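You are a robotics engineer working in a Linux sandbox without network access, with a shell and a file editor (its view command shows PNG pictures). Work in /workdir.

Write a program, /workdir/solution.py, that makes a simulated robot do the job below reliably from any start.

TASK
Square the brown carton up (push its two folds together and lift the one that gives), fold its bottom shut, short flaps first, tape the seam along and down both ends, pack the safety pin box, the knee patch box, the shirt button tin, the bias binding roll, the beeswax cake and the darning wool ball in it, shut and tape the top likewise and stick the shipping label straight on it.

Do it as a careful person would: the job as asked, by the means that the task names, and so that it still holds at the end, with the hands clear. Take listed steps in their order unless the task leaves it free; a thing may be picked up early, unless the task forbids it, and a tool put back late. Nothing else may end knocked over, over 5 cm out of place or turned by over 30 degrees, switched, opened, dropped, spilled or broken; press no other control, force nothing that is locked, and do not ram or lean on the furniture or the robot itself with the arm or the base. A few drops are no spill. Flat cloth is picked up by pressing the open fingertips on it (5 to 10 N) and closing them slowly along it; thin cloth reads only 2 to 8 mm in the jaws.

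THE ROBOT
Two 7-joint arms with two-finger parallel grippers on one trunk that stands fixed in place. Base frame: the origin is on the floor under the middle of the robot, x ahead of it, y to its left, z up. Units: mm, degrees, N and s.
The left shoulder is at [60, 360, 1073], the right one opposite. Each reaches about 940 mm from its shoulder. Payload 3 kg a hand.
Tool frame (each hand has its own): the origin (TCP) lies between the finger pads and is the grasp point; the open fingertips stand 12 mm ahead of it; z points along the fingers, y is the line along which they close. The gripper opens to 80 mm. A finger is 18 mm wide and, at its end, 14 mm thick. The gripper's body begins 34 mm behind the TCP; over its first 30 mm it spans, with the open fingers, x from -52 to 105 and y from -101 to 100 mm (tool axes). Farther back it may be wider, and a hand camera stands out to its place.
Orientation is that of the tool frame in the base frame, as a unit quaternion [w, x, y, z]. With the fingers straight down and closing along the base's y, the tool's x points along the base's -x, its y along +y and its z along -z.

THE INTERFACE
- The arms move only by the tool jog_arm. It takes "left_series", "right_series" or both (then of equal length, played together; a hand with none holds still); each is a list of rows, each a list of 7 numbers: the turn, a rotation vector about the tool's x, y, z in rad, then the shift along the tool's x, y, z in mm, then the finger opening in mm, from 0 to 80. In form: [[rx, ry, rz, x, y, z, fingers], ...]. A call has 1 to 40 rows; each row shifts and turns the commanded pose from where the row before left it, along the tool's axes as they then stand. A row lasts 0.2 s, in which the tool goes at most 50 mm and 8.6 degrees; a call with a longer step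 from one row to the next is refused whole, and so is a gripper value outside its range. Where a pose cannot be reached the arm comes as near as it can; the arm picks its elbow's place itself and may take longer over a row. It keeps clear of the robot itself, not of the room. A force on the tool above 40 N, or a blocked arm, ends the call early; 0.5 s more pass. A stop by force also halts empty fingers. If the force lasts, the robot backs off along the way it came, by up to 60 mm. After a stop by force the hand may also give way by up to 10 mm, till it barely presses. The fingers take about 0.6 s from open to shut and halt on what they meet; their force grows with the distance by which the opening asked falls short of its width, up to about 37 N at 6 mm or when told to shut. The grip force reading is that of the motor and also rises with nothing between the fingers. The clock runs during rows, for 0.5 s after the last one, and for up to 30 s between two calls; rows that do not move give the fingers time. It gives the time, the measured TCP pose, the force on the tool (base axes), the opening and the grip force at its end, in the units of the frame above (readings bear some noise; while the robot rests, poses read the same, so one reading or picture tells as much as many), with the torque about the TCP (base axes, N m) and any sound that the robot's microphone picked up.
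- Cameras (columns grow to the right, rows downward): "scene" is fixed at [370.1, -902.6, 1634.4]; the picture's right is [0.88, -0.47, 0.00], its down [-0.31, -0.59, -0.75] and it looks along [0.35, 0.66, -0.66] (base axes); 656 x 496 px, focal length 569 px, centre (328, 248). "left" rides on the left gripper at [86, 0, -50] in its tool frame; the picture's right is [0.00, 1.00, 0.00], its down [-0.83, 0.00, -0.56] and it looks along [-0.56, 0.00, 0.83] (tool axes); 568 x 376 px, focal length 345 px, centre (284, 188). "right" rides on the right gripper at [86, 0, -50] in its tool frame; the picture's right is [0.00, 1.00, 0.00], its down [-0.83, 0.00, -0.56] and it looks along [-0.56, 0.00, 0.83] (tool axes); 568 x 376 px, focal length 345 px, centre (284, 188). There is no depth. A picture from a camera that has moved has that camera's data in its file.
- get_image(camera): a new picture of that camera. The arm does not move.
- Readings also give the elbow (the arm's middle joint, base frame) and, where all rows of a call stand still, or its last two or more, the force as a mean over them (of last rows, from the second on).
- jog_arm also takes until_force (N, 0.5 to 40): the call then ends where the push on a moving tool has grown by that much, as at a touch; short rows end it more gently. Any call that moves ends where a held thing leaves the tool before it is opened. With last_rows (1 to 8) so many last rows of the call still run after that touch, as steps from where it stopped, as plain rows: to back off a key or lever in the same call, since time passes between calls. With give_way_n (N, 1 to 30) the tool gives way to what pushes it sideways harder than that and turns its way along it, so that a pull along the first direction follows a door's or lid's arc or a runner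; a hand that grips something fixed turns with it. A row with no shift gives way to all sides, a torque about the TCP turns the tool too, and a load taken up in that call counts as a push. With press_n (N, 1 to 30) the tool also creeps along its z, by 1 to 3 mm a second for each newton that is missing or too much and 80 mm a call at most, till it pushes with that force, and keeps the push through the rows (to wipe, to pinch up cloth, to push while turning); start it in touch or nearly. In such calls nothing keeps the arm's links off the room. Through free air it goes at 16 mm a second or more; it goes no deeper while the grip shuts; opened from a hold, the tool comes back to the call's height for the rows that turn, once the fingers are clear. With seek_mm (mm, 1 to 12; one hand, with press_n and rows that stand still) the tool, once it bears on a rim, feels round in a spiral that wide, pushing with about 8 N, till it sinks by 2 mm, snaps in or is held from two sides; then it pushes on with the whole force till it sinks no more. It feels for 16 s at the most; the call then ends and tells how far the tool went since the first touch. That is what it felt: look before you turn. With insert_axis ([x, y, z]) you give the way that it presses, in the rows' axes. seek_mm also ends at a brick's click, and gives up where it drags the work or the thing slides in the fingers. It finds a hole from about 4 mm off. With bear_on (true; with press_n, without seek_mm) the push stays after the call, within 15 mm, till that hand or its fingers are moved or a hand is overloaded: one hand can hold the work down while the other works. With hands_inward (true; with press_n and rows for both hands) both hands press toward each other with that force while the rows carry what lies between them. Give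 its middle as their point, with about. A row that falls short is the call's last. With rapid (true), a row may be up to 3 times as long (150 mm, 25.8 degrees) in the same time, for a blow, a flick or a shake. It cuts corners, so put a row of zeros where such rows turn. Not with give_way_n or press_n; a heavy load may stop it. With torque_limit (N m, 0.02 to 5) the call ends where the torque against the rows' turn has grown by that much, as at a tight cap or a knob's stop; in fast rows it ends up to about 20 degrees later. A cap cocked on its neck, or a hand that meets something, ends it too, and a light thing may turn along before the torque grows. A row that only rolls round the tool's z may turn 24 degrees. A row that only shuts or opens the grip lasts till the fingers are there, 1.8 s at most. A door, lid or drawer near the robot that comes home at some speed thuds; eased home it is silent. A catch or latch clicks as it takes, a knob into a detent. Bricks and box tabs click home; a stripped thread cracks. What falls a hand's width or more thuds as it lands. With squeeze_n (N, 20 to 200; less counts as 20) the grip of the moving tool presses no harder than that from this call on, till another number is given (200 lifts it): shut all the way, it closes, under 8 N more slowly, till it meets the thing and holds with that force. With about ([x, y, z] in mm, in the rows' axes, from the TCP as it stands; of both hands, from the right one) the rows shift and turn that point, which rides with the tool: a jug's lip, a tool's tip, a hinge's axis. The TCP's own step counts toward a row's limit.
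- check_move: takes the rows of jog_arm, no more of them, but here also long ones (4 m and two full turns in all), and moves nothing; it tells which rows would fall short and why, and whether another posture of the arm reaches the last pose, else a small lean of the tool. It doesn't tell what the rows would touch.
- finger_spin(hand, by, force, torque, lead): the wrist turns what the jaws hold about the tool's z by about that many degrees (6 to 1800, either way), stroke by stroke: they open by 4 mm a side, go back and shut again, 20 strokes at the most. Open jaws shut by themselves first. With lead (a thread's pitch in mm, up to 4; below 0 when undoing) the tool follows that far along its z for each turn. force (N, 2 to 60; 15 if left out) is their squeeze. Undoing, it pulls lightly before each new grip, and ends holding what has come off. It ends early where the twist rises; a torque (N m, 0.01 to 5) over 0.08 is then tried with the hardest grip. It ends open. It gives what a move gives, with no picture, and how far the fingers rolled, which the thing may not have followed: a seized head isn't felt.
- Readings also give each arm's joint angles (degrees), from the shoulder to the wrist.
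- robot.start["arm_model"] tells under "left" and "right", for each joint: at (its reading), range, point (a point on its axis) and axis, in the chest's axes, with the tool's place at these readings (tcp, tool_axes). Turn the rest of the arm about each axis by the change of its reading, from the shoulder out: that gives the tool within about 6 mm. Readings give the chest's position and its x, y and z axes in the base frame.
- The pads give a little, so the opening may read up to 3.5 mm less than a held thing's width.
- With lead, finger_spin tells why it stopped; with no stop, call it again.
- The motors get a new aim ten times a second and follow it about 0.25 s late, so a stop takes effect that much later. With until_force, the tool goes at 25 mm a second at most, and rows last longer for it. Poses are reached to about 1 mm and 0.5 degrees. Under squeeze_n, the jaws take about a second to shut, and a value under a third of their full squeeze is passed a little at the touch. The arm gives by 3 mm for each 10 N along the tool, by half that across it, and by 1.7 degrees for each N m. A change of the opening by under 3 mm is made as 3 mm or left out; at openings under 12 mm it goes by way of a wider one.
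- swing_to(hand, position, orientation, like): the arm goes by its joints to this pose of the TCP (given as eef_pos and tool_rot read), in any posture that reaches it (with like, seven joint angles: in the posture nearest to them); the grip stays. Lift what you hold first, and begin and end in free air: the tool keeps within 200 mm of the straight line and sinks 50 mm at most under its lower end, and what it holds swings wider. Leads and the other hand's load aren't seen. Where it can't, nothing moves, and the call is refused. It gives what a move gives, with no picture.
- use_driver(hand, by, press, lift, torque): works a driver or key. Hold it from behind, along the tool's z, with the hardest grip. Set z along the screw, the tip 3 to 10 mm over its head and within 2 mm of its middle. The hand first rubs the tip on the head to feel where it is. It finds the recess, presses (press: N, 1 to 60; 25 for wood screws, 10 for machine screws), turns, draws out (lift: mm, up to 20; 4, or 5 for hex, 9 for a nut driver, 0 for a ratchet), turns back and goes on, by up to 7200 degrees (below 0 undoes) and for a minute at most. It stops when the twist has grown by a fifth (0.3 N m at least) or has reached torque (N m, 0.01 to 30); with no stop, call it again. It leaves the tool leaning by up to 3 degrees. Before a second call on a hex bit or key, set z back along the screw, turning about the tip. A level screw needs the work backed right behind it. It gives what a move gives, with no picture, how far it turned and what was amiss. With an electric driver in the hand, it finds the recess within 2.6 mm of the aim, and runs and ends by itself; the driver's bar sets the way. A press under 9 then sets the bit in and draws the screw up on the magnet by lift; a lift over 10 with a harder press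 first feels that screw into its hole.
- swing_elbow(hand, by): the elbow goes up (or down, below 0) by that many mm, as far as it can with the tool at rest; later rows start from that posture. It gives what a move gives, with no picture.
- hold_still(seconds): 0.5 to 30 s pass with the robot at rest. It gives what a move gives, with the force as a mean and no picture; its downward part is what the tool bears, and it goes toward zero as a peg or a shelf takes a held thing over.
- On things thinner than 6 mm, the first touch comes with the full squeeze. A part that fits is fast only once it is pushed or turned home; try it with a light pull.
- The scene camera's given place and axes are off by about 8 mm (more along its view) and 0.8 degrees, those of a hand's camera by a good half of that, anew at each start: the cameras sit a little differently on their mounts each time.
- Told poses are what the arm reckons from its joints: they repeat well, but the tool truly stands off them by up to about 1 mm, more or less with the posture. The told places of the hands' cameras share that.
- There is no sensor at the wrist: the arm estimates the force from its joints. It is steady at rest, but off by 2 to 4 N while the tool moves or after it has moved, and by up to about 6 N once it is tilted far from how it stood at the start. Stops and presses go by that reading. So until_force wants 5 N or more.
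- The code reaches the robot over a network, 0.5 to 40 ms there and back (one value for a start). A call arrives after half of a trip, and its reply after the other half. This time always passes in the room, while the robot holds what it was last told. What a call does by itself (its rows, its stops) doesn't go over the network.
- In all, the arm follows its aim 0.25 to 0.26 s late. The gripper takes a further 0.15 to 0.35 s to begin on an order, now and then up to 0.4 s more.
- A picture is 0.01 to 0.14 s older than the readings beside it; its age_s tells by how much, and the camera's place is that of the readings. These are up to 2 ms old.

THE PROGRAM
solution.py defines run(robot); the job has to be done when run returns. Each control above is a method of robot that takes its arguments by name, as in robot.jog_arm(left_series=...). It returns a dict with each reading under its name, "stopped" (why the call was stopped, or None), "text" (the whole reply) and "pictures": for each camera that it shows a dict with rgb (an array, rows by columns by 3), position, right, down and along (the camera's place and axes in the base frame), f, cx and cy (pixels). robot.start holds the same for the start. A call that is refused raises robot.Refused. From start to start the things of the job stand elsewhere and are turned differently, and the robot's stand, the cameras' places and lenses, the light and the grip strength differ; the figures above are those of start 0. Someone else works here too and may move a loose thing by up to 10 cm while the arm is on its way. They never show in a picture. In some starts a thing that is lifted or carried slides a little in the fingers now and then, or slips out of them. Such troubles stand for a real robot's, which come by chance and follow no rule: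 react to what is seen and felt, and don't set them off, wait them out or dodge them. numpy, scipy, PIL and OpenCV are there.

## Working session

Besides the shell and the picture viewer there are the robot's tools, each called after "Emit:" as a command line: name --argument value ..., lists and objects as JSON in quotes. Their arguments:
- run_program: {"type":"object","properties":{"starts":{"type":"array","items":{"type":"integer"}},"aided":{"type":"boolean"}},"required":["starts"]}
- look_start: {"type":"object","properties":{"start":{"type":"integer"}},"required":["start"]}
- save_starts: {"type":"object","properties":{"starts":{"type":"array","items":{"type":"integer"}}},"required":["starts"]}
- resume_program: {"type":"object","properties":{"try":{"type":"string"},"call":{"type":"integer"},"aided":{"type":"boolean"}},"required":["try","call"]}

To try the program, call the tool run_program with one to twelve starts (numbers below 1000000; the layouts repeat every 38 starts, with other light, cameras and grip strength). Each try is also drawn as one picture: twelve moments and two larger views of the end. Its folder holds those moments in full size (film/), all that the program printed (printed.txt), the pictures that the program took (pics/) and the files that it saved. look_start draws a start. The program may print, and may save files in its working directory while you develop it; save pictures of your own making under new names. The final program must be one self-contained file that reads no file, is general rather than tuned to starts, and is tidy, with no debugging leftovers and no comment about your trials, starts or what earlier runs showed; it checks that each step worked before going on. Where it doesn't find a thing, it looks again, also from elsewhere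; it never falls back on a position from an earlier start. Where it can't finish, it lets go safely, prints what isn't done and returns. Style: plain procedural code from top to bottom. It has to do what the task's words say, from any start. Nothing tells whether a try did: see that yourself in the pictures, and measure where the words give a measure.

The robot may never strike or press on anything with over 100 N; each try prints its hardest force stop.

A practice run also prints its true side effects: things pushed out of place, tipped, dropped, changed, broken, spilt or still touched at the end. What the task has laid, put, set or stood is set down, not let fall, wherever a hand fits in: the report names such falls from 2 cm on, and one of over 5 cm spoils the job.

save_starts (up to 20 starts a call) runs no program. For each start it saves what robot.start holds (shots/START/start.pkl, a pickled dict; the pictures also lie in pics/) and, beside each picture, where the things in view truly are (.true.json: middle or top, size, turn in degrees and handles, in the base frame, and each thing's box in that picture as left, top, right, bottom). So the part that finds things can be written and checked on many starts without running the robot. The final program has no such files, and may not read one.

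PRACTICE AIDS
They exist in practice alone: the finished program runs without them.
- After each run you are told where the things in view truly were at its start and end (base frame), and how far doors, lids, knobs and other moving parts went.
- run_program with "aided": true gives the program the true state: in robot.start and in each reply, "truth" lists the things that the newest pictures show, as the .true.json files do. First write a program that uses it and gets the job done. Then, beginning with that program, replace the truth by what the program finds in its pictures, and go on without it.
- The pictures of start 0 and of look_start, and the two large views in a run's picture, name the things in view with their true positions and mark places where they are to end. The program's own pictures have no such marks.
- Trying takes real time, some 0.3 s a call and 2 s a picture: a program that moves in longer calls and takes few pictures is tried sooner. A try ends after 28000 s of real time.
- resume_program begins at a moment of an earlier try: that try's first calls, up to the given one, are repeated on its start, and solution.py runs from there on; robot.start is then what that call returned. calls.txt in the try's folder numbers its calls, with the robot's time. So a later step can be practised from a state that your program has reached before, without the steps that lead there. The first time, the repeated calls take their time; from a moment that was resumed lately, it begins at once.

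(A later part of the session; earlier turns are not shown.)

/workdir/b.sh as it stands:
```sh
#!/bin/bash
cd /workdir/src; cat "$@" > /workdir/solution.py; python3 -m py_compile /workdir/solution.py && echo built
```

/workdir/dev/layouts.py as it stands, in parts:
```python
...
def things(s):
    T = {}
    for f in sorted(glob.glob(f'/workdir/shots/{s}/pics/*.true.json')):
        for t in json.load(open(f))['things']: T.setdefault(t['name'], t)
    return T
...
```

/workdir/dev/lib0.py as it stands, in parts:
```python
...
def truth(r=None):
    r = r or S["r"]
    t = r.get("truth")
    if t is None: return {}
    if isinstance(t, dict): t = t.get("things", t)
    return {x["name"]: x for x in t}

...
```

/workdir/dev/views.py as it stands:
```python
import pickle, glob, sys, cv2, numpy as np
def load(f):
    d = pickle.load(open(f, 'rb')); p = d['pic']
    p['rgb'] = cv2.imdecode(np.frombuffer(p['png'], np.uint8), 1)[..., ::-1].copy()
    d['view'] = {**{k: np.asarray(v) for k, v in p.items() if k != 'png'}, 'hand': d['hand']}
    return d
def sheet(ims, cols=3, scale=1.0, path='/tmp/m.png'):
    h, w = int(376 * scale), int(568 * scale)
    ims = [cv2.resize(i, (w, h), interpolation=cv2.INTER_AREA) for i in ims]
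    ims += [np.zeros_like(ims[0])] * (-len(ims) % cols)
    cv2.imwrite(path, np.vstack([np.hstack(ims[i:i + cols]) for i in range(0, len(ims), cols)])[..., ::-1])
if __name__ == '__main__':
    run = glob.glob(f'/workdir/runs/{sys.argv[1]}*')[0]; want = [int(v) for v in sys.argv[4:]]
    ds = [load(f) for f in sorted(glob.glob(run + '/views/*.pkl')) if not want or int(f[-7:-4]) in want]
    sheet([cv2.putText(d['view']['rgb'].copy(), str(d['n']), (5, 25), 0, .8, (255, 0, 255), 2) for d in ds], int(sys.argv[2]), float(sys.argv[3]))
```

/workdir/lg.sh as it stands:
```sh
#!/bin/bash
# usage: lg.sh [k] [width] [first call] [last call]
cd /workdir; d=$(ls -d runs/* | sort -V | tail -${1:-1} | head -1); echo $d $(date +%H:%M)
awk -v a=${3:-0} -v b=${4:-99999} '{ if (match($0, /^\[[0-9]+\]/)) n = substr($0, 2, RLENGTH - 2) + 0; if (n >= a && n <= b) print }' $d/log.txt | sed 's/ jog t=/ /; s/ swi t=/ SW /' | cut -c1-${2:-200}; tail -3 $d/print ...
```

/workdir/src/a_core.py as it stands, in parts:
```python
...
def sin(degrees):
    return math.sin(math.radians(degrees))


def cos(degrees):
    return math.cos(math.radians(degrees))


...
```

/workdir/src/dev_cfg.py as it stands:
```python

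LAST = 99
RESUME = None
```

```bash
cd /workdir; cat /tmp/bash_jobs.1000/8c128e0edca6/stdout | cut -c1-900; ./lg.sh 1 170 0 45; ./lg.sh 3 170 0 24 | grep -v "SW\|photo"
```

```text
runs/079_start9 04:07
==== 0 finding the things call 0 cpu 0 0
[1] look_down:502 SW 6 |r 719,-420,1271.0 F=0.0,1.1,-1.9 g=80.0 q=1,-0,-7,102,5,44,-188 C[550, -35, 882]/30/0 
[2] look_down:503 photo right
[3] look_down:502 SW 8 |r 519,-420,1270.4 F=0.3,0.0,-0.2 g=80.0 q=-6,-36,-2,136,4,46,-190
[4] look_down:503 photo right
[5] park:277 SW 13 |r 420,-430,1230.2 F=1.3,1.1,-0.7 g=80.0 q=-12,-34,1,128,0,86,-11
[6] look_down:502 SW 18 |l 719,290,1270.1 F=-3.0,1.0,-0.9 g=80.0 q=8,-0,-1,102,-5,45,-171
[7] look_down:503 photo left
[8] look_down:502 SW 20 |l 519,291,1270.3 F=-0.1,1.7,0.3 g=80.0 q=12,-36,-2,135,-10,47,-165
[9] look_down:503 photo left
[10] park:277 SW 25 |l 420,430,1229.8 F=-0.7,0.7,0.5 g=80.0 q=-11,-34,-0,128,-0,86,-10
   find flat carton [617.7   3.7 -59.5] [0.83, 0.82, 0.81] true None
[11] survey:563 SW 29 |l 576,3,1210.3 F=0.1,2.6,-1.7 g=80.0 q=25,-3,14,111,-27,47,-127 C[550, -35, 882]/30/0 BWk=178 
[12] survey:564 photo left
[13] survey:563 SW 31 |l 618,204,1146.2 F=1.2,-0.9,-1.7 g=80.0 q=11,2,1,106,11,70,-81
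[14] survey:564 photo left
[15] survey:563 SW 35 |l 467,4,1177.2 F=2.2,0.7,-1.0 g=80.0 q=24,-4,16,108,1,76,40 C[550, -35, 882]/30/0 
[16] survey:564 photo left
[17] park:277 SW 37 |l 420,430,1230.4 F=2.0,-0.4,-0.7 g=80.0 q=-10,-34,-0,128,-0,86,-11
[18] survey:563 SW 40 |r 576,5,1210.4 F=-1.2,1.4,0.2 g=80.0 q=23,-2,16,110,-28,48,-126 C[550, -35, 882]/30/0 BWk=178 
[19] survey:564 photo right
[20] survey:563 SW 43 |r 618,-196,1146.5 F=0.4,-1.5,0.9 g=80.0 q=10,2,3,106,10,70,-80
[21] survey:564 photo right
[22] survey:563 SW 46 |r 467,4,1176.7 F=0.9,0.7,0.2 g=80.0 q=23,-3,18,107,1,76,41
[23] survey:564 photo right
[24] park:277 SW 49 |r 420,-429,1230.0 F=1.2,0.6,-1.2 g=80.0 q=-11,-34,0,128,0,86,-11 C[550, -35, 882]/30/0 
   fit flat [617.7   3.7 120.5] -> [613.3   2.3 119.8] shear 1.8 share 0.99 
   find tape gun [ 544.1 -435.2   -2.2] [0.81, 0.66, 0.52] true ([546.0, -435.0, 909.0], -3.0)
   find label [ 504.6 -598.8  -30.3] [0.96, 0.46, 0.45] true ([506.0, -598.0, 955.0], -120.0)
   find tray [613.1 294.2   6. ] [0.98, 0.84, 0.79] true ([615.0, 294.0, 887.0], 6.0)
   find safety pin box [526.6 239.2  10. ] [1.0, 1.0, 1.0] true ([528.0, 239.0, 896.0], 10.0)
   find knee patch box [618.3 248.7   1.8] [1.0, 1.0, 1.0] true ([620.0, 249.0, 898.0], 2.0)
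   find shirt button tin [710.  258.4   0. ] [0.96, 0.96, 0.0] true ([711.0, 258.0, 897.0], 10.0)
   find bias binding roll [517.3 330.7   0. ] [1.0, 1.0, 0.23] true ([518.0, 330.0, 899.0], 2.0)
   find beeswax cake [609.  340.7   7. ] [1.0, 0.0, 0.0] true ([610.0, 340.0, 896.0], 10.0)
   find darning wool ball [701.1 349.9  -0. ] [1.0, 1.0, 0.02] true ([701.0, 350.0, 901.0], 2.0)
==== 1 squaring the carton up call 24 cpu 7 [613.3   2.3 119.8]
[25] make_room:666 SW 57 |r 613,2,1069.0 F=-0.3,0.9,-0.2 g=80.0 q=31,20,2,92,-1,68,-26 C[550, -35, 882]/30/0 BWk=178 
[26] make_room:667 59 |r 613,3,914.5 F=-0.4,0.1,-0.2 g=80.0
[27] make_room:668 60 |r 614,3,905.5 F=-5.8,-4.5,18.5 g=80.0
[28] make_room:669 69 |r 661,-119,905.6 F=0.5,4.9,15.7 g=79.2 C[585, -67, 882]/-14/0 BWk=178 
[29] make_room:669 70 |r 665,-132,905.4 F=0.0,5.1,15.8 g=79.2 C[594, -68, 882]/-20/0 BWk=178 
[30] make_room:670 72 |r 664,-135,1068.6 F=-0.1,0.6,-1.7 g=80.0 C[593, -69, 882]/-20/0 BWk=178 
[31] square_up:704 SW 77 |r 664,-343,1063.6 F=1.1,0.3,-2.3 g=80.0 q=4,10,-1,107,-6,64,-84
[32] square_up:705 SW 80 |l 664,75,1060.8 F=0.2,1.1,-1.4 g=80.0 q=21,20,3,94,7,63,-70
[33] find_carton:590 photo left C[593, -69, 882]/-20/0 
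[34] find_carton:590 photo right
   fit flat [ 664. -135.    0.] -> [743.8 -63.3 -21.1] shear 1.8 share 0.43 
   fit flat [741.3 -57.8 -19.8] -> [742.4 -57.7 -20.2] shear 2.4 share 0.62 
[35] park:277 SW 88 |l 420,430,1230.0 F=3.0,0.7,-1.5 g=80.0 q=-10,-34,-1,128,-0,86,-10 C[593, -69, 882]/-20/0 BWk=178 
[36] make_room:666 SW 93 |r 742,-58,1068.7 F=-0.7,1.0,-0.8 g=80.0 q=25,40,-2,61,1,79,34
[37] make_room:667 95 |r 742,-57,914.7 F=0.3,0.8,-0.2 g=80.0
[38] make_room:668 96 |r 743,-58,904.8 F=-5.1,-0.9,13.4 g=79.8 C[594, -69, 886]/-20/2 BWk=178 
[39] make_room:669 101 |r 666,-132,904.6 F=3.8,5.9,13.9 g=80.0 C[530, -188, 886]/-1/2 BWk=178 
[40] make_room:670 103 |r 664,-135,1068.9 F=1.4,0.3,-0.8 g=80.0 C[527, -190, 882]/-1/0 BWk=178 
[41] square_up:704 SW 106 |r 664,-343,1062.6 F=1.1,2.0,-2.0 g=80.0 q=1,10,2,107,-7,64,-84
[42] square_up:705 SW 109 |l 664,75,1060.0 F=0.9,1.8,-0.3 g=80.0 q=22,20,2,94,8,63,-70
[43] find_carton:590 photo left
[44] find_carton:590 photo right
   fit flat [ 664. -135.    0.] -> [ 664.1 -131.4   -1.1] shear 2.1 share 0.34 
   fit flat [ 537.6 -253.9   -0.9] -> [ 530.7 -253.9   -1.7] shear 1.9 share 0.57 
[45] park:277 SW 118 |l 420,430,1230.5 F=1.1,0.3,-0.5 g=80.0 q=-10,-34,-1,128,-0,86,-10
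TROUBLE in squaring the carton up the carton was not found lying
runs/079_start2 04:07
==== 0 finding the things call 0 cpu 0 0
   find flat carton [566.8 203.3 -16.8] [0.78, 0.55, 0.49] true None
   fit flat [566.8 203.3 -16.8] -> [575.4 206.1 -17.2] shear 0.7 share 0.59 
   find tape gun [ 5.620e+02 -3.678e+02 -5.000e-01] [0.86, 0.59, 0.47] true ([560.0, -370.0, 909.0], 0.0)
   find label [ 4.863e+02 -5.096e+02 -1.000e-01] [0.96, 0.96, 0.36] true ([484.0, -510.0, 955.0], -90.0)
   find tray [566.8 291.2 -16.9] [1.0, 1.0, 0.98] true ([565.0, 292.0, 887.0], -17.0)
   find safety pin box [465.  274.5 -12.9] [0.97, 0.97, 0.37] true ([464.0, 275.0, 896.0], -13.0)
   find knee patch box [553.6 246.9 -21.2] [1.0, 1.0, 1.0] true ([552.0, 248.0, 898.0], -21.0)
   find shirt button tin [641.9 220.    0. ] [1.0, 1.0, 0.0] true ([640.0, 221.0, 897.0], -13.0)
   find bias binding roll [492.1 362.5  -0. ] [1.0, 0.19, 0.15] true ([490.0, 363.0, 899.0], -21.0)
   find beeswax cake [580.8 335.3  -8.1] [1.0, 0.0, 0.0] true ([578.0, 336.0, 896.0], -13.0)
   find darning wool ball [669.  308.3   0. ] [1.0, 0.27, 0.14] true ([666.0, 309.0, 901.0], -21.0)
==== 1 squaring the carton up call 24 cpu 7 [575.4 206.1 -17.2]
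TROUBLE in squaring the carton up a move was stopped: stopped in row 5 (right hand): the force on the tool passed its limit at 46 N (the readings are from after the stop); the commanded pose is now the measured one
```

View /workdir/runs/079_start9/film.png

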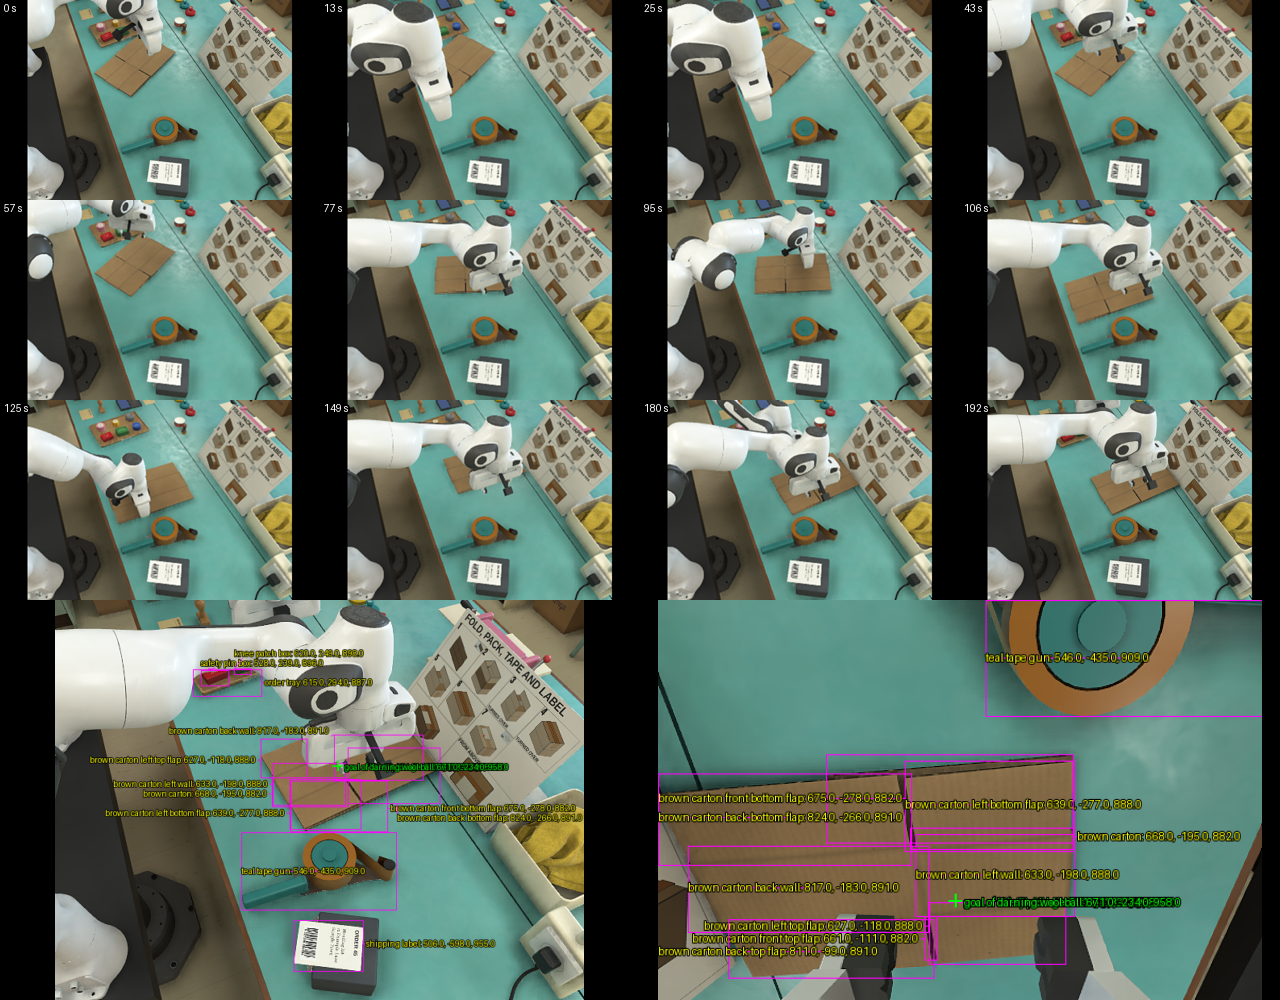

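```bash
cd /workdir; kill -- -$(cat /tmp/bash_jobs.1000/8c128e0edca6/pid); cat dev/layouts.py | head -30; python3 - <<'P'
import sys, glob, pickle; sys.path.insert(0,'dev')
import layouts as LY, numpy as np
E = pickle.load(open('dev/edges.pkl','rb'))
for s in range(38):
    T = LY.things(s)
    for f in glob.glob(f'/workdir/runs/06[56]*_start{s}/truth.pkl'): T.update(pickle.load(open(f, 'rb')))
    def g(n): t = T.get(n); return f"{t['centre'][0]:4.0f},{t['centre'][1]:4.0f}/{t['yaw']:4.0f}" if t else "      -       "
    c = T.get('brown carton'); 
    if c: y = np.radians(c['yaw']); f = f"{c['centre'][0]+75*np.cos(y):4.0f},{c['centre'][1]+75*np.sin(y):4.0f}/{(c['yaw']+270)%360-180:4.0f}"
    else: f = "      -       "
    print(s, 'edge', E.get(s), 'flat', f, 'gun', g('teal tape gun'), 'tray', g('order tray'), 'label', g('shipping label'), 'ball', g('darning wool ball'))
P
```

```text
import json, glob, numpy as np, math
def things(s):
    T = {}
    for f in sorted(glob.glob(f'/workdir/shots/{s}/pics/*.true.json')):
        for t in json.load(open(f))['things']: T.setdefault(t['name'], t)
    return T
def rect(c, size, yaw):
    u = np.array([math.cos(math.radians(yaw)), math.sin(math.radians(yaw))]); w = np.array([-u[1], u[0]])
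    return np.array([np.array(c[:2]) + u*a*size[0]/2 + w*b*size[1]/2 for a, b in ((-1,-1),(1,-1),(1,1),(-1,1))])
ITEMS = ["safety pin box", "knee patch box", "shirt button tin", "bias binding roll", "beeswax cake", "darning wool ball"]
if __name__ == '__main__':
    import cv2
    W = np.full((5*250, 8*200, 3), 255, np.uint8)
    for s in range(38):
        T = things(s); ox, oy = s % 8 * 200, s // 8 * 250
        px = lambda P: np.array([[ox + 100 - (p[1]+50)/7, oy + 200 - (p[0]-300)/7*1.0] for p in P]).astype(np.int32)
        c = T.get('brown carton')
        if c:
            u = np.array([math.cos(math.radians(c['yaw'])), math.sin(math.radians(c['yaw']))])
            cv2.polylines(W, [px(rect(np.array(c['centre'][:2]) + 75*u, (370, 242), c['yaw']))], True, (30, 80, 160), 1)
        for n, col in (('teal tape gun', (128,128,0)), ('order tray', (0,120,255)), ('shipping label', (0,0,0))) + tuple((i, (0,0,255)) for i in ITEMS):
            if n in T: cv2.polylines(W, [px(rect(T[n]['centre'], T[n]['size'], T[n]['yaw']))], True, col, 1)
        for y in (360, -360): cv2.circle(W, tuple(px([(60, y)])[0]), 3, (0,0,0), -1)
        cv2.circle(W, tuple(px([(660, 0)])[0]), 2, (255,0,0), -1)
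        cv2.putText(W, str(s), (ox+5, oy+100), 0, 0.5, (0,0,0))
        g = T.get('teal tape gun'); lb = T.get('shipping label')
        its = np.array([T[i]['centre'] for i in ITEMS if i in T])
        print(s, c and (c['centre'][:2], c['yaw']), 'gun', g and (g['centre'][:2], g['yaw']), 'label', lb and (lb['centre'][:2], lb['yaw']), 'items', len(its), its[:, :2].min(0), its[:, :2].max(0))
    cv2.imwrite('/tmp/m.png', W[60:])
0 edge 536 flat  696,-159/  20 gun  708,-441/   0 tray  743, 187/   0 label  648,-592/ -83 ball  836, 232/  -4
1 edge 484 flat  665,-164/  15 gun  651,-435/   2 tray  811, 204/  20 label  610,-585/-111 ball  882, 278/  16
2 edge 388 flat  535, -85/   0 gun  560,-370/   0 tray  565, 292/ -17 label  484,-510/ -90 ball  666, 309/ -21
3 edge 584 flat  727,   2/  10 gun  751,-334/  -5 tray  789, 375/-161 label  722,-508/-102 ball  717, 302/-165
4 edge 480 flat  663,-165/  -7 gun  651,-427/  -3 tray  748, 275/ -88 label  621,-604/ -68 ball  798, 185/ -92
5 edge 484 flat  604,-200/ -16 gun  685,-481/   1 tray  709, 195/ 132 label  574,-632/-103 ball  614, 233/ 128
6 edge 532 flat  670, -53/   9 gun  708,-341/  -2 tray  759, 289/ 172 label  691,-504/ -88 ball  661, 256/ 168
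7 edge 536 flat  685, -85/   0 gun  710,-369/   0 tray  819, 301/  10 label  634,-510/ -90 ball  901, 363/   6
8 edge 536 flat  699,  -5/  36 gun  729,-338/   7 tray  784, 367/ -31 label  669,-505/ -89 ball  886, 359/ -35
9 edge 380 flat  615,   2/ 120 gun  546,-435/  -3 tray  615, 294/   6 label  506,-598/-120 ball  701, 350/   2
10 edge 432 flat  593, -37/  -8 gun  610,-319/   0 tray  623, 304/ 166 label  559,-489/ -72 ball  522, 283/ 162
11 edge 532 flat  731,   0/   0 gun  701,-276/  -1 tray  700, 401/   9 label  604,-435/ -89 ball  783, 461/   5
12 edge 428 flat  558, -75/   8 gun  611,-323/   4 tray  677, 329/ -45 label  589,-507/ -67 ball  774, 295/ -49
13 edge 436 flat  588, -34/  27 gun  615,-339/   8 tray  706, 332/-147 label  582,-505/-111 ball  654, 243/-151
14 edge None flat  535, -35/   0 gun       -        tray  555, 285/   0 label  484,-460/ -90 ball  647, 331/  -4
15 edge None flat  601, -45/  18 gun  596,-318/  -4 tray  624, 360/-100 label  567,-488/ -97 ball  654, 261/-104
16 edge None flat  670, -90/  62 gun       -        tray  662, 287/ -22 label  585,-606/ -65 ball  765, 295/ -26
17 edge None flat  728, -78/  30 gun       -        tray  740, 288/-168 label  687,-560/ -73 ball  659, 224/-172
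18 edge None flat  639, -82/  36 gun  647,-373/   5 tray       -        label  577,-530/-103 ball  820, 309/ -26
19 edge None flat  607,-153/ -14 gun       -        tray  769, 235/  19 label  541,-574/ -93 ball  841, 309/  15
20 edge None flat  635,-135/   0 gun       -        tray       -        label  584,-560/ -90 ball  791, 156/ -83
21 edge None flat  685,-185/   0 gun       -        tray       -        label  634,-610/ -90 ball  671, 179/ 159
22 edge None flat       -        gun  621,-479/   4 tray  697, 212/-142 label  510,-637/-111 ball  652, 119/-146
23 edge None flat  619,   7/  11 gun  629,-293/  -3 tray       -        label  488,-450/ -84 ball  617, 285/-174
24 edge None flat  701, -72/  16 gun       -        tray  724, 332/ 154 label  670,-535/ -91 ball  621, 331/ 150
25 edge None flat       -        gun       -        tray  680, 226/ 174 label  542,-578/ -92 ball  584, 190/ 170
26 edge None flat  716,-131/  10 gun  710,-419/   0 tray       -        label       -        ball  764, 197/-172
27 edge None flat  685,-135/   0 gun       -        tray       -        label  634,-560/ -90 ball  794, 336/  74
28 edge None flat  735,-188/  21 gun       -        tray       -        label  625,-626/ -78 ball  935, 237/ -15
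29 edge None flat  661,   3/  12 gun  715,-270/  -1 tray       -        label  600,-431/-111 ball  675, 308/-176
30 edge None flat  592,-171/   2 gun  623,-423/  -4 tray  615, 259/   3 label  485,-593/ -92 ball  705, 309/  -1
31 edge None flat  635,-185/   0 gun       -        tray  717, 180/ -93 label  584,-610/ -90 ball  757,  85/ -97
32 edge None flat  585, -35/   0 gun       -        tray  601, 394/ -15 label  534,-460/ -90 ball  701, 416/ -19
33 edge None flat       -        gun  566,-326/  -9 tray  597, 383/  11 label  462,-503/-103 ball  679, 446/   7
34 edge None flat  694,-200/ -10 gun  774,-470/   1 tray  746, 138/   2 label  641,-643/ -74 ball  837, 187/  -2
35 edge None flat  651, -73/   1 gun       -        tray  595, 349/  91 label  543,-463/ -87 ball  548, 440/  87
36 edge None flat  535, -35/   0 gun       -        tray       -        label  484,-460/ -90 ball  653, 375/   6
37 edge None flat  735,-135/   0 gun       -        tray       -        label  684,-560/ -90 ball  929, 191/ -92
```

```bash
cd /workdir; grep -h "^\[308\]\|^\[105\]\|^\[106\]" runs/079_start5/log.txt | cut -c1-420; grep -n "tape_seam:9[78]" runs/079_start5/log.txt | head -12 | cut -c1-220; grep "^307\|^308\|^ *308" runs/079_start5/calls.txt | cut -c1-300; python3 - <<'P'
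import sys; sys.path.insert(0,'dev')
from views import *
d = load('runs/079_start5/views/310.pkl'); r = d['reading']
for h in ('left','right'): print(r[h+'_joint angles'], r[h+'_elbow'])
P
python3 dev/views.py 079_start2 2 1 2 4 7 9; cat dev/tv.py | head -40
```

```text
[105] tape_seam:989 jog t=235 |l 582,-61,1060.8 F=0.7,-3.0,11.6 g=19.6 |r 554,217,1088.8 F=-3.4,1.0,-1.4 g=21.9
[106] tape_seam:990 jog t=237 |l 582,-59,1080.1 F=0.4,-1.5,-1.0 g=19.6 C[515, -82, 1001]/-85/90 
[308] tape_seam:983 jog t=709 |l 583,-59,1060.7 F=-1.1,-2.1,-0.7 g=20.1 <left hand out of reach, approached as far as the arm can: row 21 (row 21: joint 1 at its end (1 is at the shoulder); short by 4.0 mm and 1.0 degrees)>
111:[91] tape_seam:970 jog t=201 |l 597,0,1063.0 F=1.2,0.7,13.3 g=35.0 |r 583,-153,1249.7 F=-4.3,1.8,5.0 g=21.9 <heard: rip, rip, rip>
112:[92] tape_seam:976 jog t=202 |l 596,1,1094.3 F=-0.2,-0.6,-0.8 g=35.5 |r 584,-153,1249.7 F=-4.0,2.2,5.0 g=21.9 C[515, -81, 1001]/-85/90 
113:[93] tape_seam:977 jog t=206 |l 561,500,1277.9 F=0.9,-1.5,-1.5 g=35.5 |r 584,-153,1249.7 F=-4.4,1.9,5.8 g=21.9 C[516, -81, 1001]/-85/90 
114:[94] tape_seam:978 swi t=210 |l 560,500,1277.8 F=1.7,-0.5,-1.0 g=35.5 |r 584,-153,1249.7 F=-3.8,1.8,5.8 g=21.9 q=26,-27,-35,118,-13,60,-5
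115:[95] tape_seam:979 jog t=217 |r 558,158,1190.4 F=-4.0,-0.5,3.0 g=21.9 <heard: rip, rip, rip, rip, rip, rip>
116:[96] tape_seam:982 jog t=220 |r 554,218,1089.4 F=-3.7,2.3,1.9 g=21.9
117:[97] tape_seam:983 jog t=225 |l 582,-59,1080.9 F=-0.9,-0.5,-0.9 g=19.6
118:[98] tape_seam:984 jog t=226 |l 582,-60,1061.3 F=0.2,-2.0,-0.3 g=19.6
123:[103] tape_seam:986 jog t=232 |l 583,-61,1060.8 F=1.5,-2.6,11.6 g=19.6 |r 550,232,1082.7 F=-4.5,8.7,-0.2 g=21.9 <heard: rip> C[516, -82, 1001]/-86/90 
124:[104] tape_seam:987 jog t=234 |l 582,-61,1060.8 F=0.5,-2.9,12.1 g=19.6 |r 554,209,1088.7 F=-5.0,3.7,-1.7 g=21.9 <heard: rip> C[516, -83, 1001]/-86/90 
125:[105] tape_seam:989 jog t=235 |l 582,-61,1060.8 F=0.7,-3.0,11.6 g=19.6 |r 554,217,1088.8 F=-3.4,1.0,-1.4 g=21.9
350:[302] tape_seam:970 jog t=684 |l 593,1,989.1 F=0.0,-1.1,12.3 g=35.7 |r 580,-154,1175.8 F=-4.0,1.2,-2.7 g=21.9 <heard: rip>
307 702.2 s jog_arm
308 708.9 s jog_arm
import sys, time; sys.path.insert(0, '/workdir/dev')
from views import *
exec(open('/workdir/src/a_core.py').read() + open('/workdir/src/b_vision.py').read())
np.set_printoptions(precision=1, suppress=True, linewidth=200)
def getviews(run):
    ds = [load(f) for f in sorted(glob.glob(run + '/views/*.pkl'))]; ds = [d for d in ds if d['hand'] != 'scene']
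    for d in ds: d['view'] = coloured(d['view'], d['reading'].get(d['hand'] + '_finger_gap', 80))
    return ds
def true_place(T, name):
    t = T[{'tray': 'order tray', 'tape gun': 'teal tape gun', 'label': 'shipping label', 'flat carton': 'brown carton'}.get(name, name)]
    p = vec(*t['centre'][:2], t['yaw'])
    if name == 'flat carton': p = vec(*spot(p, 75, 0, 0)[:2], p[2] + 90)
    if name == 'label': p[2] += 90
    return p
def err(p, T, name):
    if p is None: return None
    d = p[:3] - true_place(T, name); d[2] = wrap(d[2], THINGS[name][2]) if THINGS[name][2] > 1 else 0; return d
def draw(view, parts, colour):
    im = view['rgb'].copy(); w, n, pts = silhouette(view, parts); off = edge_offsets(view, colour, pts, n, 3)
    for p, o in zip(pts, off): cv2.circle(im, (int(p[0] + .5), int(p[1] + .5)), 1, (0, 0, 255) if abs(o) < 2 else (255, 0, 0), -1)
    return im
if __name__ == '__main__':
    E = {}; SH = {}
    for run in sorted(glob.glob('/workdir/runs/' + sys.argv[1])):
        T = pickle.load(open(run + '/truth.pkl', 'rb')); V = [d['view'] for d in getviews(run)]
        state['mount'] = {h: np.zeros(6) for h in HANDS}; t0 = time.time()
        g = likely_places('flat carton', V[:2], (640, -50), 400)[0]; g[2] = true_place(T, 'flat carton')[2] + err(g, T, 'flat carton')[2]
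        x, share = fit_shape(lambda x: placed(carton_parts('flat', x[3], [0] * 4), x), 'brown', np.r_[g, 2], (10, 10, 5, .5), V[2:8], True)
        s = f"{run[-7:]} flat {err(x, T, 'flat carton')} {x[3]:.1f} {share:.2f} {time.time() - t0:.1f}s"; E.setdefault('flat', []).append(err(x, T, 'flat carton'))
        for name in list(THINGS)[:-1]:
            for tag, views in (('far', V[:2]), ('near', {'tape gun': V[8:9], 'label': V[9:10], 'knee patch box': V[10:11]}.get(name, V[10:12]))):
                if not views or name == 'tray' and tag == 'near': continue
                tp = true_place(T, 'tray' if tag == 'far' and name in ITEMS else name); e = err(find_in(name, views, tp, 130 if tag == 'near' else 220), T, name); SH.setdefault(name + ' ' + tag, []).append(state['share'][:2] if e is not None and np.abs(e[:2]).max() < 5 else [-state['share'][0], 0])
                if e is None or np.abs(e).max() > 5: s += f" | {name} {tag} {e}"
                else: E.setdefault(name + ' ' + tag, []).append(e)
        print(s)
    for k, v in E.items(): print(f"{k:24s}", len(v), np.mean(v, 0), np.std(v, 0), np.abs(v).max(0), *[f'{a:.2f}/{b:.2f}' for a, b in sorted(SH.get(k, []))[:4]], 'second', max([b for a, b in SH.get(k, [(0, 0)])]))Traceback (most recent call last):
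  File "<stdin>", line 4, in <module>
KeyError: 'left_joint angles'
```

View /tmp/m.png

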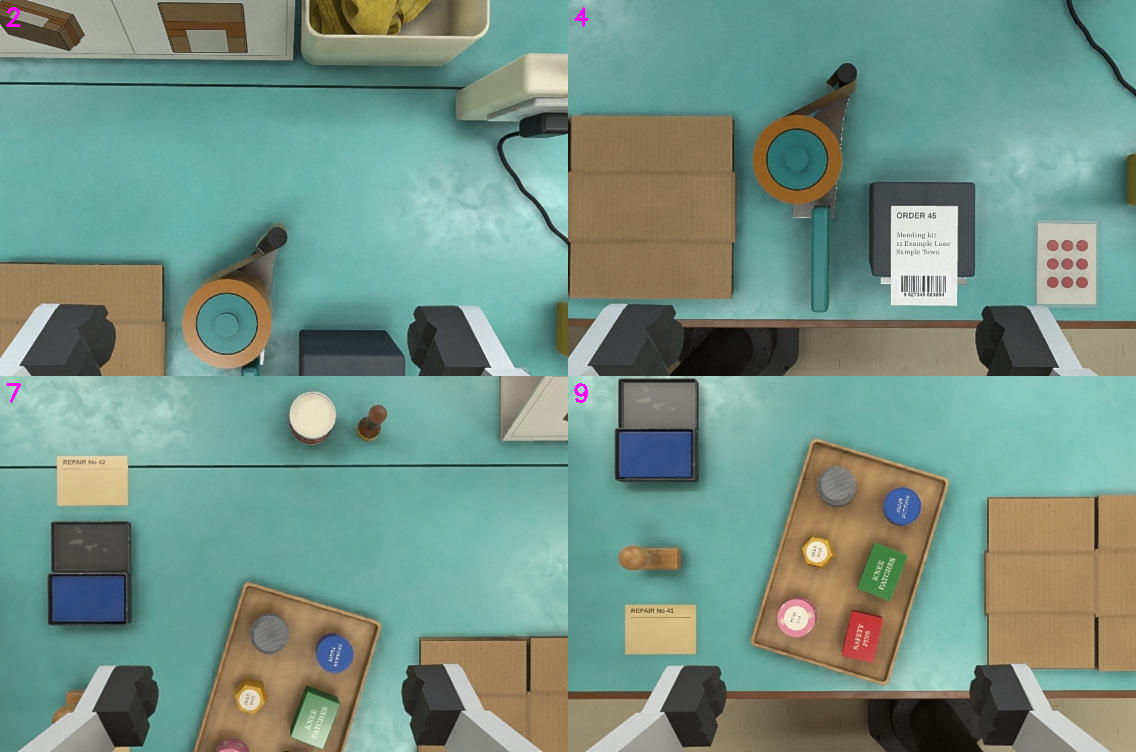

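```bash
cd /workdir; ls; wc -l src/*; cat mk.sh; cat src/a_core.py
```

```text
__pycache__
b.sh
crop.sh
dev
ex.sh
lg.sh
mk.sh
pics
runs
shots
solution.py
src
start0
two.sh
  283 src/a_core.py
  213 src/b_vision.py
  108 src/c_find.py
  591 src/d_job.py
    3 src/dev_cfg.py
   52 src/dev_log.py
   27 src/dev_run.py
   19 src/dev_survey.py
 1296 total
#!/bin/bash
# usage: mk.sh [LAST] [RUNDIR STEP]
cd /workdir
python3 - "$@" <<'P'
import sys, base64, pickle
a = sys.argv[1:]; last = int(a[0]) if a else 99; res = None
if len(a) > 1:
    raw = open(f"runs/{a[1]}/step{a[2]}.pkl", "rb").read(); res = base64.b64encode(raw).decode(); print("resume", a[1], "call", pickle.loads(raw)[2])
open("src/dev_cfg.py", "w").write(f"\nLAST = {last}\nRESUME = {res!r}\n")
P
./b.sh a_core.py b_vision.py c_find.py d_job.py dev_log.py dev_cfg.py dev_run.py
"""Squares a flat carton up, shuts and tapes its bottom, packs it, shuts and tapes its top and labels it.

Units are mm, degrees and N. A pose is (position, rotation matrix) in the base frame, a waypoint is a pose
with an optional finger opening, and a place is (x, y, yaw) of a thing on the bench.
"""
import itertools
import math

import cv2
import numpy as np
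from scipy import ndimage
from scipy.optimize import least_squares
from scipy.spatial.transform import Rotation

X, Y, Z = np.eye(3)
HANDS = ("left", "right")
SIDE = {"left": 1, "right": -1}
SHOULDER = {hand: np.array([60.0, 360 * SIDE[hand], 1073]) for hand in HANDS}

BENCH = 880.0
TRAY_FLOOR = BENCH + 5
LABEL_LEVEL = BENCH + 75
BOTTOM_HINGE, BOTTOM = BENCH + 163.5, BENCH + 168     # short flaps' creases and the shut face, bottom up
TOP_HINGE, TOP = BENCH + 91.5, BENCH + 95             # the same, upright

# Points and directions in the tool frame
TIP = np.array([0.0, 0.0, 12.0])
TIP_EDGE = np.array([-9.0, 0.0, 12.0])                # the fingertips' edge away from the camera
ROLLER = np.array([-185.5, -31.5, 14.5])              # the held tape gun's roller
CAMERA_AT = np.array([86.0, 0.0, -50.0])
CAMERA_ALONG = np.array([-0.563, 0.0, 0.8265])

ROUND = range(0, 360, 10)
ITEMS = {   # grips: the directions, in the item's axes, along which the fingers may lie, and its width between them
    "safety pin box": dict(height=22, stack=1, grips=[(0, 44), (90, 62), (180, 44), (270, 62)]),
    "knee patch box": dict(height=26, stack=-1, grips=[(0, 48), (90, 66), (180, 48), (270, 66)]),
    "shirt button tin": dict(height=24, stack=1, grips=[(yaw, 50) for yaw in ROUND]),
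    "bias binding roll": dict(height=28, stack=-1, grips=[(yaw, 50) for yaw in ROUND]),
    "beeswax cake": dict(height=22, stack=-1, grips=[(yaw, 42) for yaw in range(30, 360, 60)]),
    "darning wool ball": dict(height=32, stack=1, grips=[(yaw, 52) for yaw in ROUND]),
}

CELL = 4                                              # the map of the bench that pictures are laid on
MAP_X, MAP_Y = np.arange(300, 1040, CELL), np.arange(-800, 720, CELL)

state = {}


class Trouble(Exception):
    """A step did not work."""


def need(condition, otherwise):
    if not condition:
        raise Trouble(otherwise)


# ---------------------------------------------------------------- geometry

def sin(degrees):
    return math.sin(math.radians(degrees))


def cos(degrees):
    return math.cos(math.radians(degrees))


def vec(*numbers):
    return np.array(numbers, float)


def unit(v):
    return v / np.linalg.norm(v)


def heading(yaw):
    return vec(cos(yaw), sin(yaw), 0)


def yaw_of(v):
    return math.degrees(math.atan2(v[1], v[0]))


def wrap(angle, period=360):
    return (angle + period / 2) % period - period / 2


def turn(axis, degrees):
    return Rotation.from_rotvec(unit(axis) * math.radians(degrees)).as_matrix()


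def spot(place, x, y, z):
    """The point at x, y in a place's own axes, at height z."""
    return vec(place[0], place[1], z) + heading(place[2]) * x + heading(place[2] + 90) * y


def sides(place):
    """A place's x and y axes. A carton's x runs across it, away from the robot, and its y along it, to the left."""
    return heading(place[2]), heading(place[2] + 90)


def axes(z, x):
    """The tool's orientation with these z and x axes."""
    return np.column_stack([x, np.cross(z, x), z])


def lean(toward, degrees, camera=-1):
    """Fingers down and leaning toward a level direction, the camera on that side (1) or on the other (-1)."""
    return axes(toward * sin(degrees) - Z * cos(degrees), camera * (toward * cos(degrees) + Z * sin(degrees)))


def put(local, point, R, *opening):
    """The waypoint that puts a point of the tool frame at a point of the room."""
    return (point - R @ np.asarray(local, float), R, *opening)


def shifted(waypoint, by):
    return (waypoint[0] + by, *waypoint[1:])


def at_height(waypoint, z):
    return shifted(waypoint, Z * (z - waypoint[0][2]))


# ---------------------------------------------------------------- moving the arms

def begin(robot):
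    state.clear()
    state.update(robot=robot, reading=robot.start, chest=np.array(robot.start["chest position"], float))
    state["model"] = {hand: {key: np.array(value, float) for key, value in robot.start["arm_model"][hand].items()}
                      for hand in HANDS}
    state["aim"] = {hand: pose(hand) for hand in HANDS}
    state["opening"] = {hand: 80.0 for hand in HANDS}
    state["mount"] = {hand: np.zeros(6) for hand in HANDS}
    state.update(flaps=np.zeros(4), holding=None)


def pose(hand):
    w, x, y, z = state["reading"][hand + "_tool_rot"]
    return np.array(state["reading"][hand + "_eef_pos"], float), Rotation.from_quat([x, y, z, w]).as_matrix()


def aim(hand):
    return state["aim"][hand]


def force(hand):
    return np.array(state["reading"][hand + "_ft_force"], float)


def gap(hand):
    return state["reading"][hand + "_finger_gap"]


def joints(hand):
    return np.array(state["reading"][hand + "_joint angles"], float)


def heard(sound):
    return sound in state["sounds"]


def row_steps(ways, mm, deg, starts):
    """Cuts the hands' ways into rows of at most mm and deg, keeping the hands in step from waypoint to waypoint."""
    steps = {hand: [(*starts[hand][:2], state["opening"][hand])] for hand in ways}
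    for i in range(max(map(len, ways.values()))):
        legs, count = {}, 1
        for hand, way in ways.items():
            p, R, opening = steps[hand][-1]
            goal = way[min(i, len(way) - 1)]
            spin = Rotation.from_matrix(R.T @ goal[1]).as_rotvec()
            legs[hand] = p, R, goal[0] - p, spin, goal[2] if len(goal) > 2 else opening
            count = max(count, math.ceil(np.linalg.norm(goal[0] - p) / mm), math.ceil(np.degrees(np.linalg.norm(spin)) / deg))
        for hand, (p, R, shift, spin, opening) in legs.items():
            steps[hand] += [(p + shift * k / count, R @ Rotation.from_rotvec(spin * k / count).as_matrix(), opening)
                            for k in range(1, count + 1)]
    return steps


def move(left=None, right=None, mm=35.0, deg=7.0, **options):
    """Moves the hands through lists of waypoints. Returns False where until_force ended the move early."""
    steps = row_steps({hand: way for hand, way in zip(HANDS, (left, right)) if way}, mm, deg, state["aim"])
    state["sounds"] = ""
    for first in range(0, len(next(iter(steps.values()))) - 1, 40):
        series = {}
        for hand, way in steps.items():
            part = way[first:first + 41]
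            series[hand + "_series"] = [
                [float(v) for v in (*Rotation.from_matrix(a[1].T @ b[1]).as_rotvec(), *(a[1].T @ (b[0] - a[0])), b[2])]
                for a, b in zip(part, part[1:])]
            state["aim"][hand], state["opening"][hand] = part[-1][:2], part[-1][2]
        reading = state["reading"] = state["robot"].jog_arm(**series, **options)
        state["sounds"] += "".join(line for line in reading["text"].splitlines() if line.startswith("heard"))
        if reading["stopped"]:
            state["aim"] = {hand: pose(hand) for hand in HANDS}
            need("as was asked" in reading["stopped"], "a move was stopped: " + reading["stopped"])
            return False
        if "out of reach" in reading["text"]:
            state["aim"].update({hand: pose(hand) for hand in steps})
            raise Trouble("a pose was out of reach")
    return True


def fingers(hand, opening, **options):
    move(**{hand: [(*aim(hand), opening)] * (4 if opening else 1)}, **options)


def arm_shape(hand, angles, goal):
    """How far the tool is from a pose at these joint angles, how each joint changes that, and the elbow's inward swing."""
    model = state["model"][hand]
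    turns = Rotation.from_rotvec(model["axis"] * np.radians(angles - model["at"])[:, None]).as_matrix()
    R, shift, points, spindles = np.eye(3), state["chest"], [], []
    for joint_turn, point, axis in zip(turns, model["point"], model["axis"]):
        points.append(R @ point + shift)
        spindles.append(R @ axis)
        R = R @ joint_turn
        shift = points[-1] - R @ point
    tcp, points, spindles = R @ model["tcp"] + shift, np.array(points), np.array(spindles)
    miss = np.r_[tcp - goal[0], 200 * Rotation.from_matrix(R @ model["tool_axes"].T @ goal[1].T).as_rotvec()]
    slope = np.radians(np.hstack([np.cross(spindles, tcp - points), 200 * spindles]).T)
    reach, upper_arm = unit(points[5] - points[1]), points[3] - points[1]
    up = unit(Z - reach * reach[2])
    return miss, slope, math.degrees(math.atan2(SIDE[hand] * upper_arm @ np.cross(reach, up), upper_arm @ up))


def postures(hand, goal, elbow):
    """Sets of joint angles that reach a pose with the elbow near that swing."""
    low, high = state["model"][hand]["range"].T

    def misses(angles):
        miss, _, swung = arm_shape(hand, angles, goal)
        return np.r_[miss, wrap(swung - elbow) / 20, (angles - (low + high) / 2) / 500]

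    bearing = yaw_of(goal[0] - 200 * goal[1][:, 2] - SHOULDER[hand]) * -SIDE[hand]
    found = []
    for twist, roll in itertools.product((-100, 0, 100), (-130, 40)):
        seed = np.clip(vec(bearing, 15, 0, 95, twist, 70, roll), low + 9, high - 9)
        fit = least_squares(misses, seed, bounds=(low + 8, high - 8), ftol=1e-4, max_nfev=40)
        mirrored = np.r_[wrap(fit.x[0] + 180), -fit.x[1], wrap(fit.x[2] + 180), fit.x[3:]]
        for angles in (fit.x, mirrored):
            if np.linalg.norm(fit.fun[:6]) < 2 and all(np.abs(angles - other).max() > 5 for other in found):
                found.append(angles)
    return found


def comfort(hand, angles, way, elbow):
    """How well a posture suits a way: joints that stay clear of their stops, an elbow that ends near its swing."""
    low, high = state["model"][hand]["range"].T
    room, travel = 25, np.abs(angles - joints(hand))[:3].max()
    for goal in row_steps({hand: way}, 25, 6, {hand: way[0]})[hand]:
        for _ in range(2):
            miss, slope, swung = arm_shape(hand, angles, goal)
            angles = angles - slope.T @ np.linalg.solve(slope @ slope.T + 0.02 * np.eye(6), miss)
        room = min(room, *(angles - low), *(high - angles), 30 - 3 * np.linalg.norm(miss))
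    return room - abs(wrap(swung - elbow)) / 4 - travel / 30


def swing(hand, goal, then=(), elbow=0):
    """Takes a hand through free air to a pose by its joints, in a posture that suits the way it then has to go."""
    choices = []
    for change in (0, 25, -25, 50, -50):
        choices += [(comfort(hand, angles, [goal, *then], elbow), list(angles)) for angles in postures(hand, goal, elbow + change)]
        if choices and max(choices)[0] > 12:
            break
    x, y, z, w = Rotation.from_matrix(goal[1]).as_quat()
    for _, angles in sorted(choices, reverse=True):
        try:
            state["reading"] = state["robot"].swing_to(hand=hand, position=goal[0].tolist(), orientation=[w, x, y, z], like=angles)
        except state["robot"].Refused:
            continue
        state["aim"][hand] = goal[:2]
        return need(not state["reading"]["stopped"], "a swing was stopped")
    raise Trouble("no posture reaches a pose")


def park(hand):
    swing(hand, (vec(420, 430 * SIDE[hand], 1230), lean(X, 0)))


def viewpoint(target, distance, R):
    """The pose with this orientation from which the hand's camera looks straight at a point."""
    return put(CAMERA_AT + CAMERA_ALONG * distance, target, R)
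```

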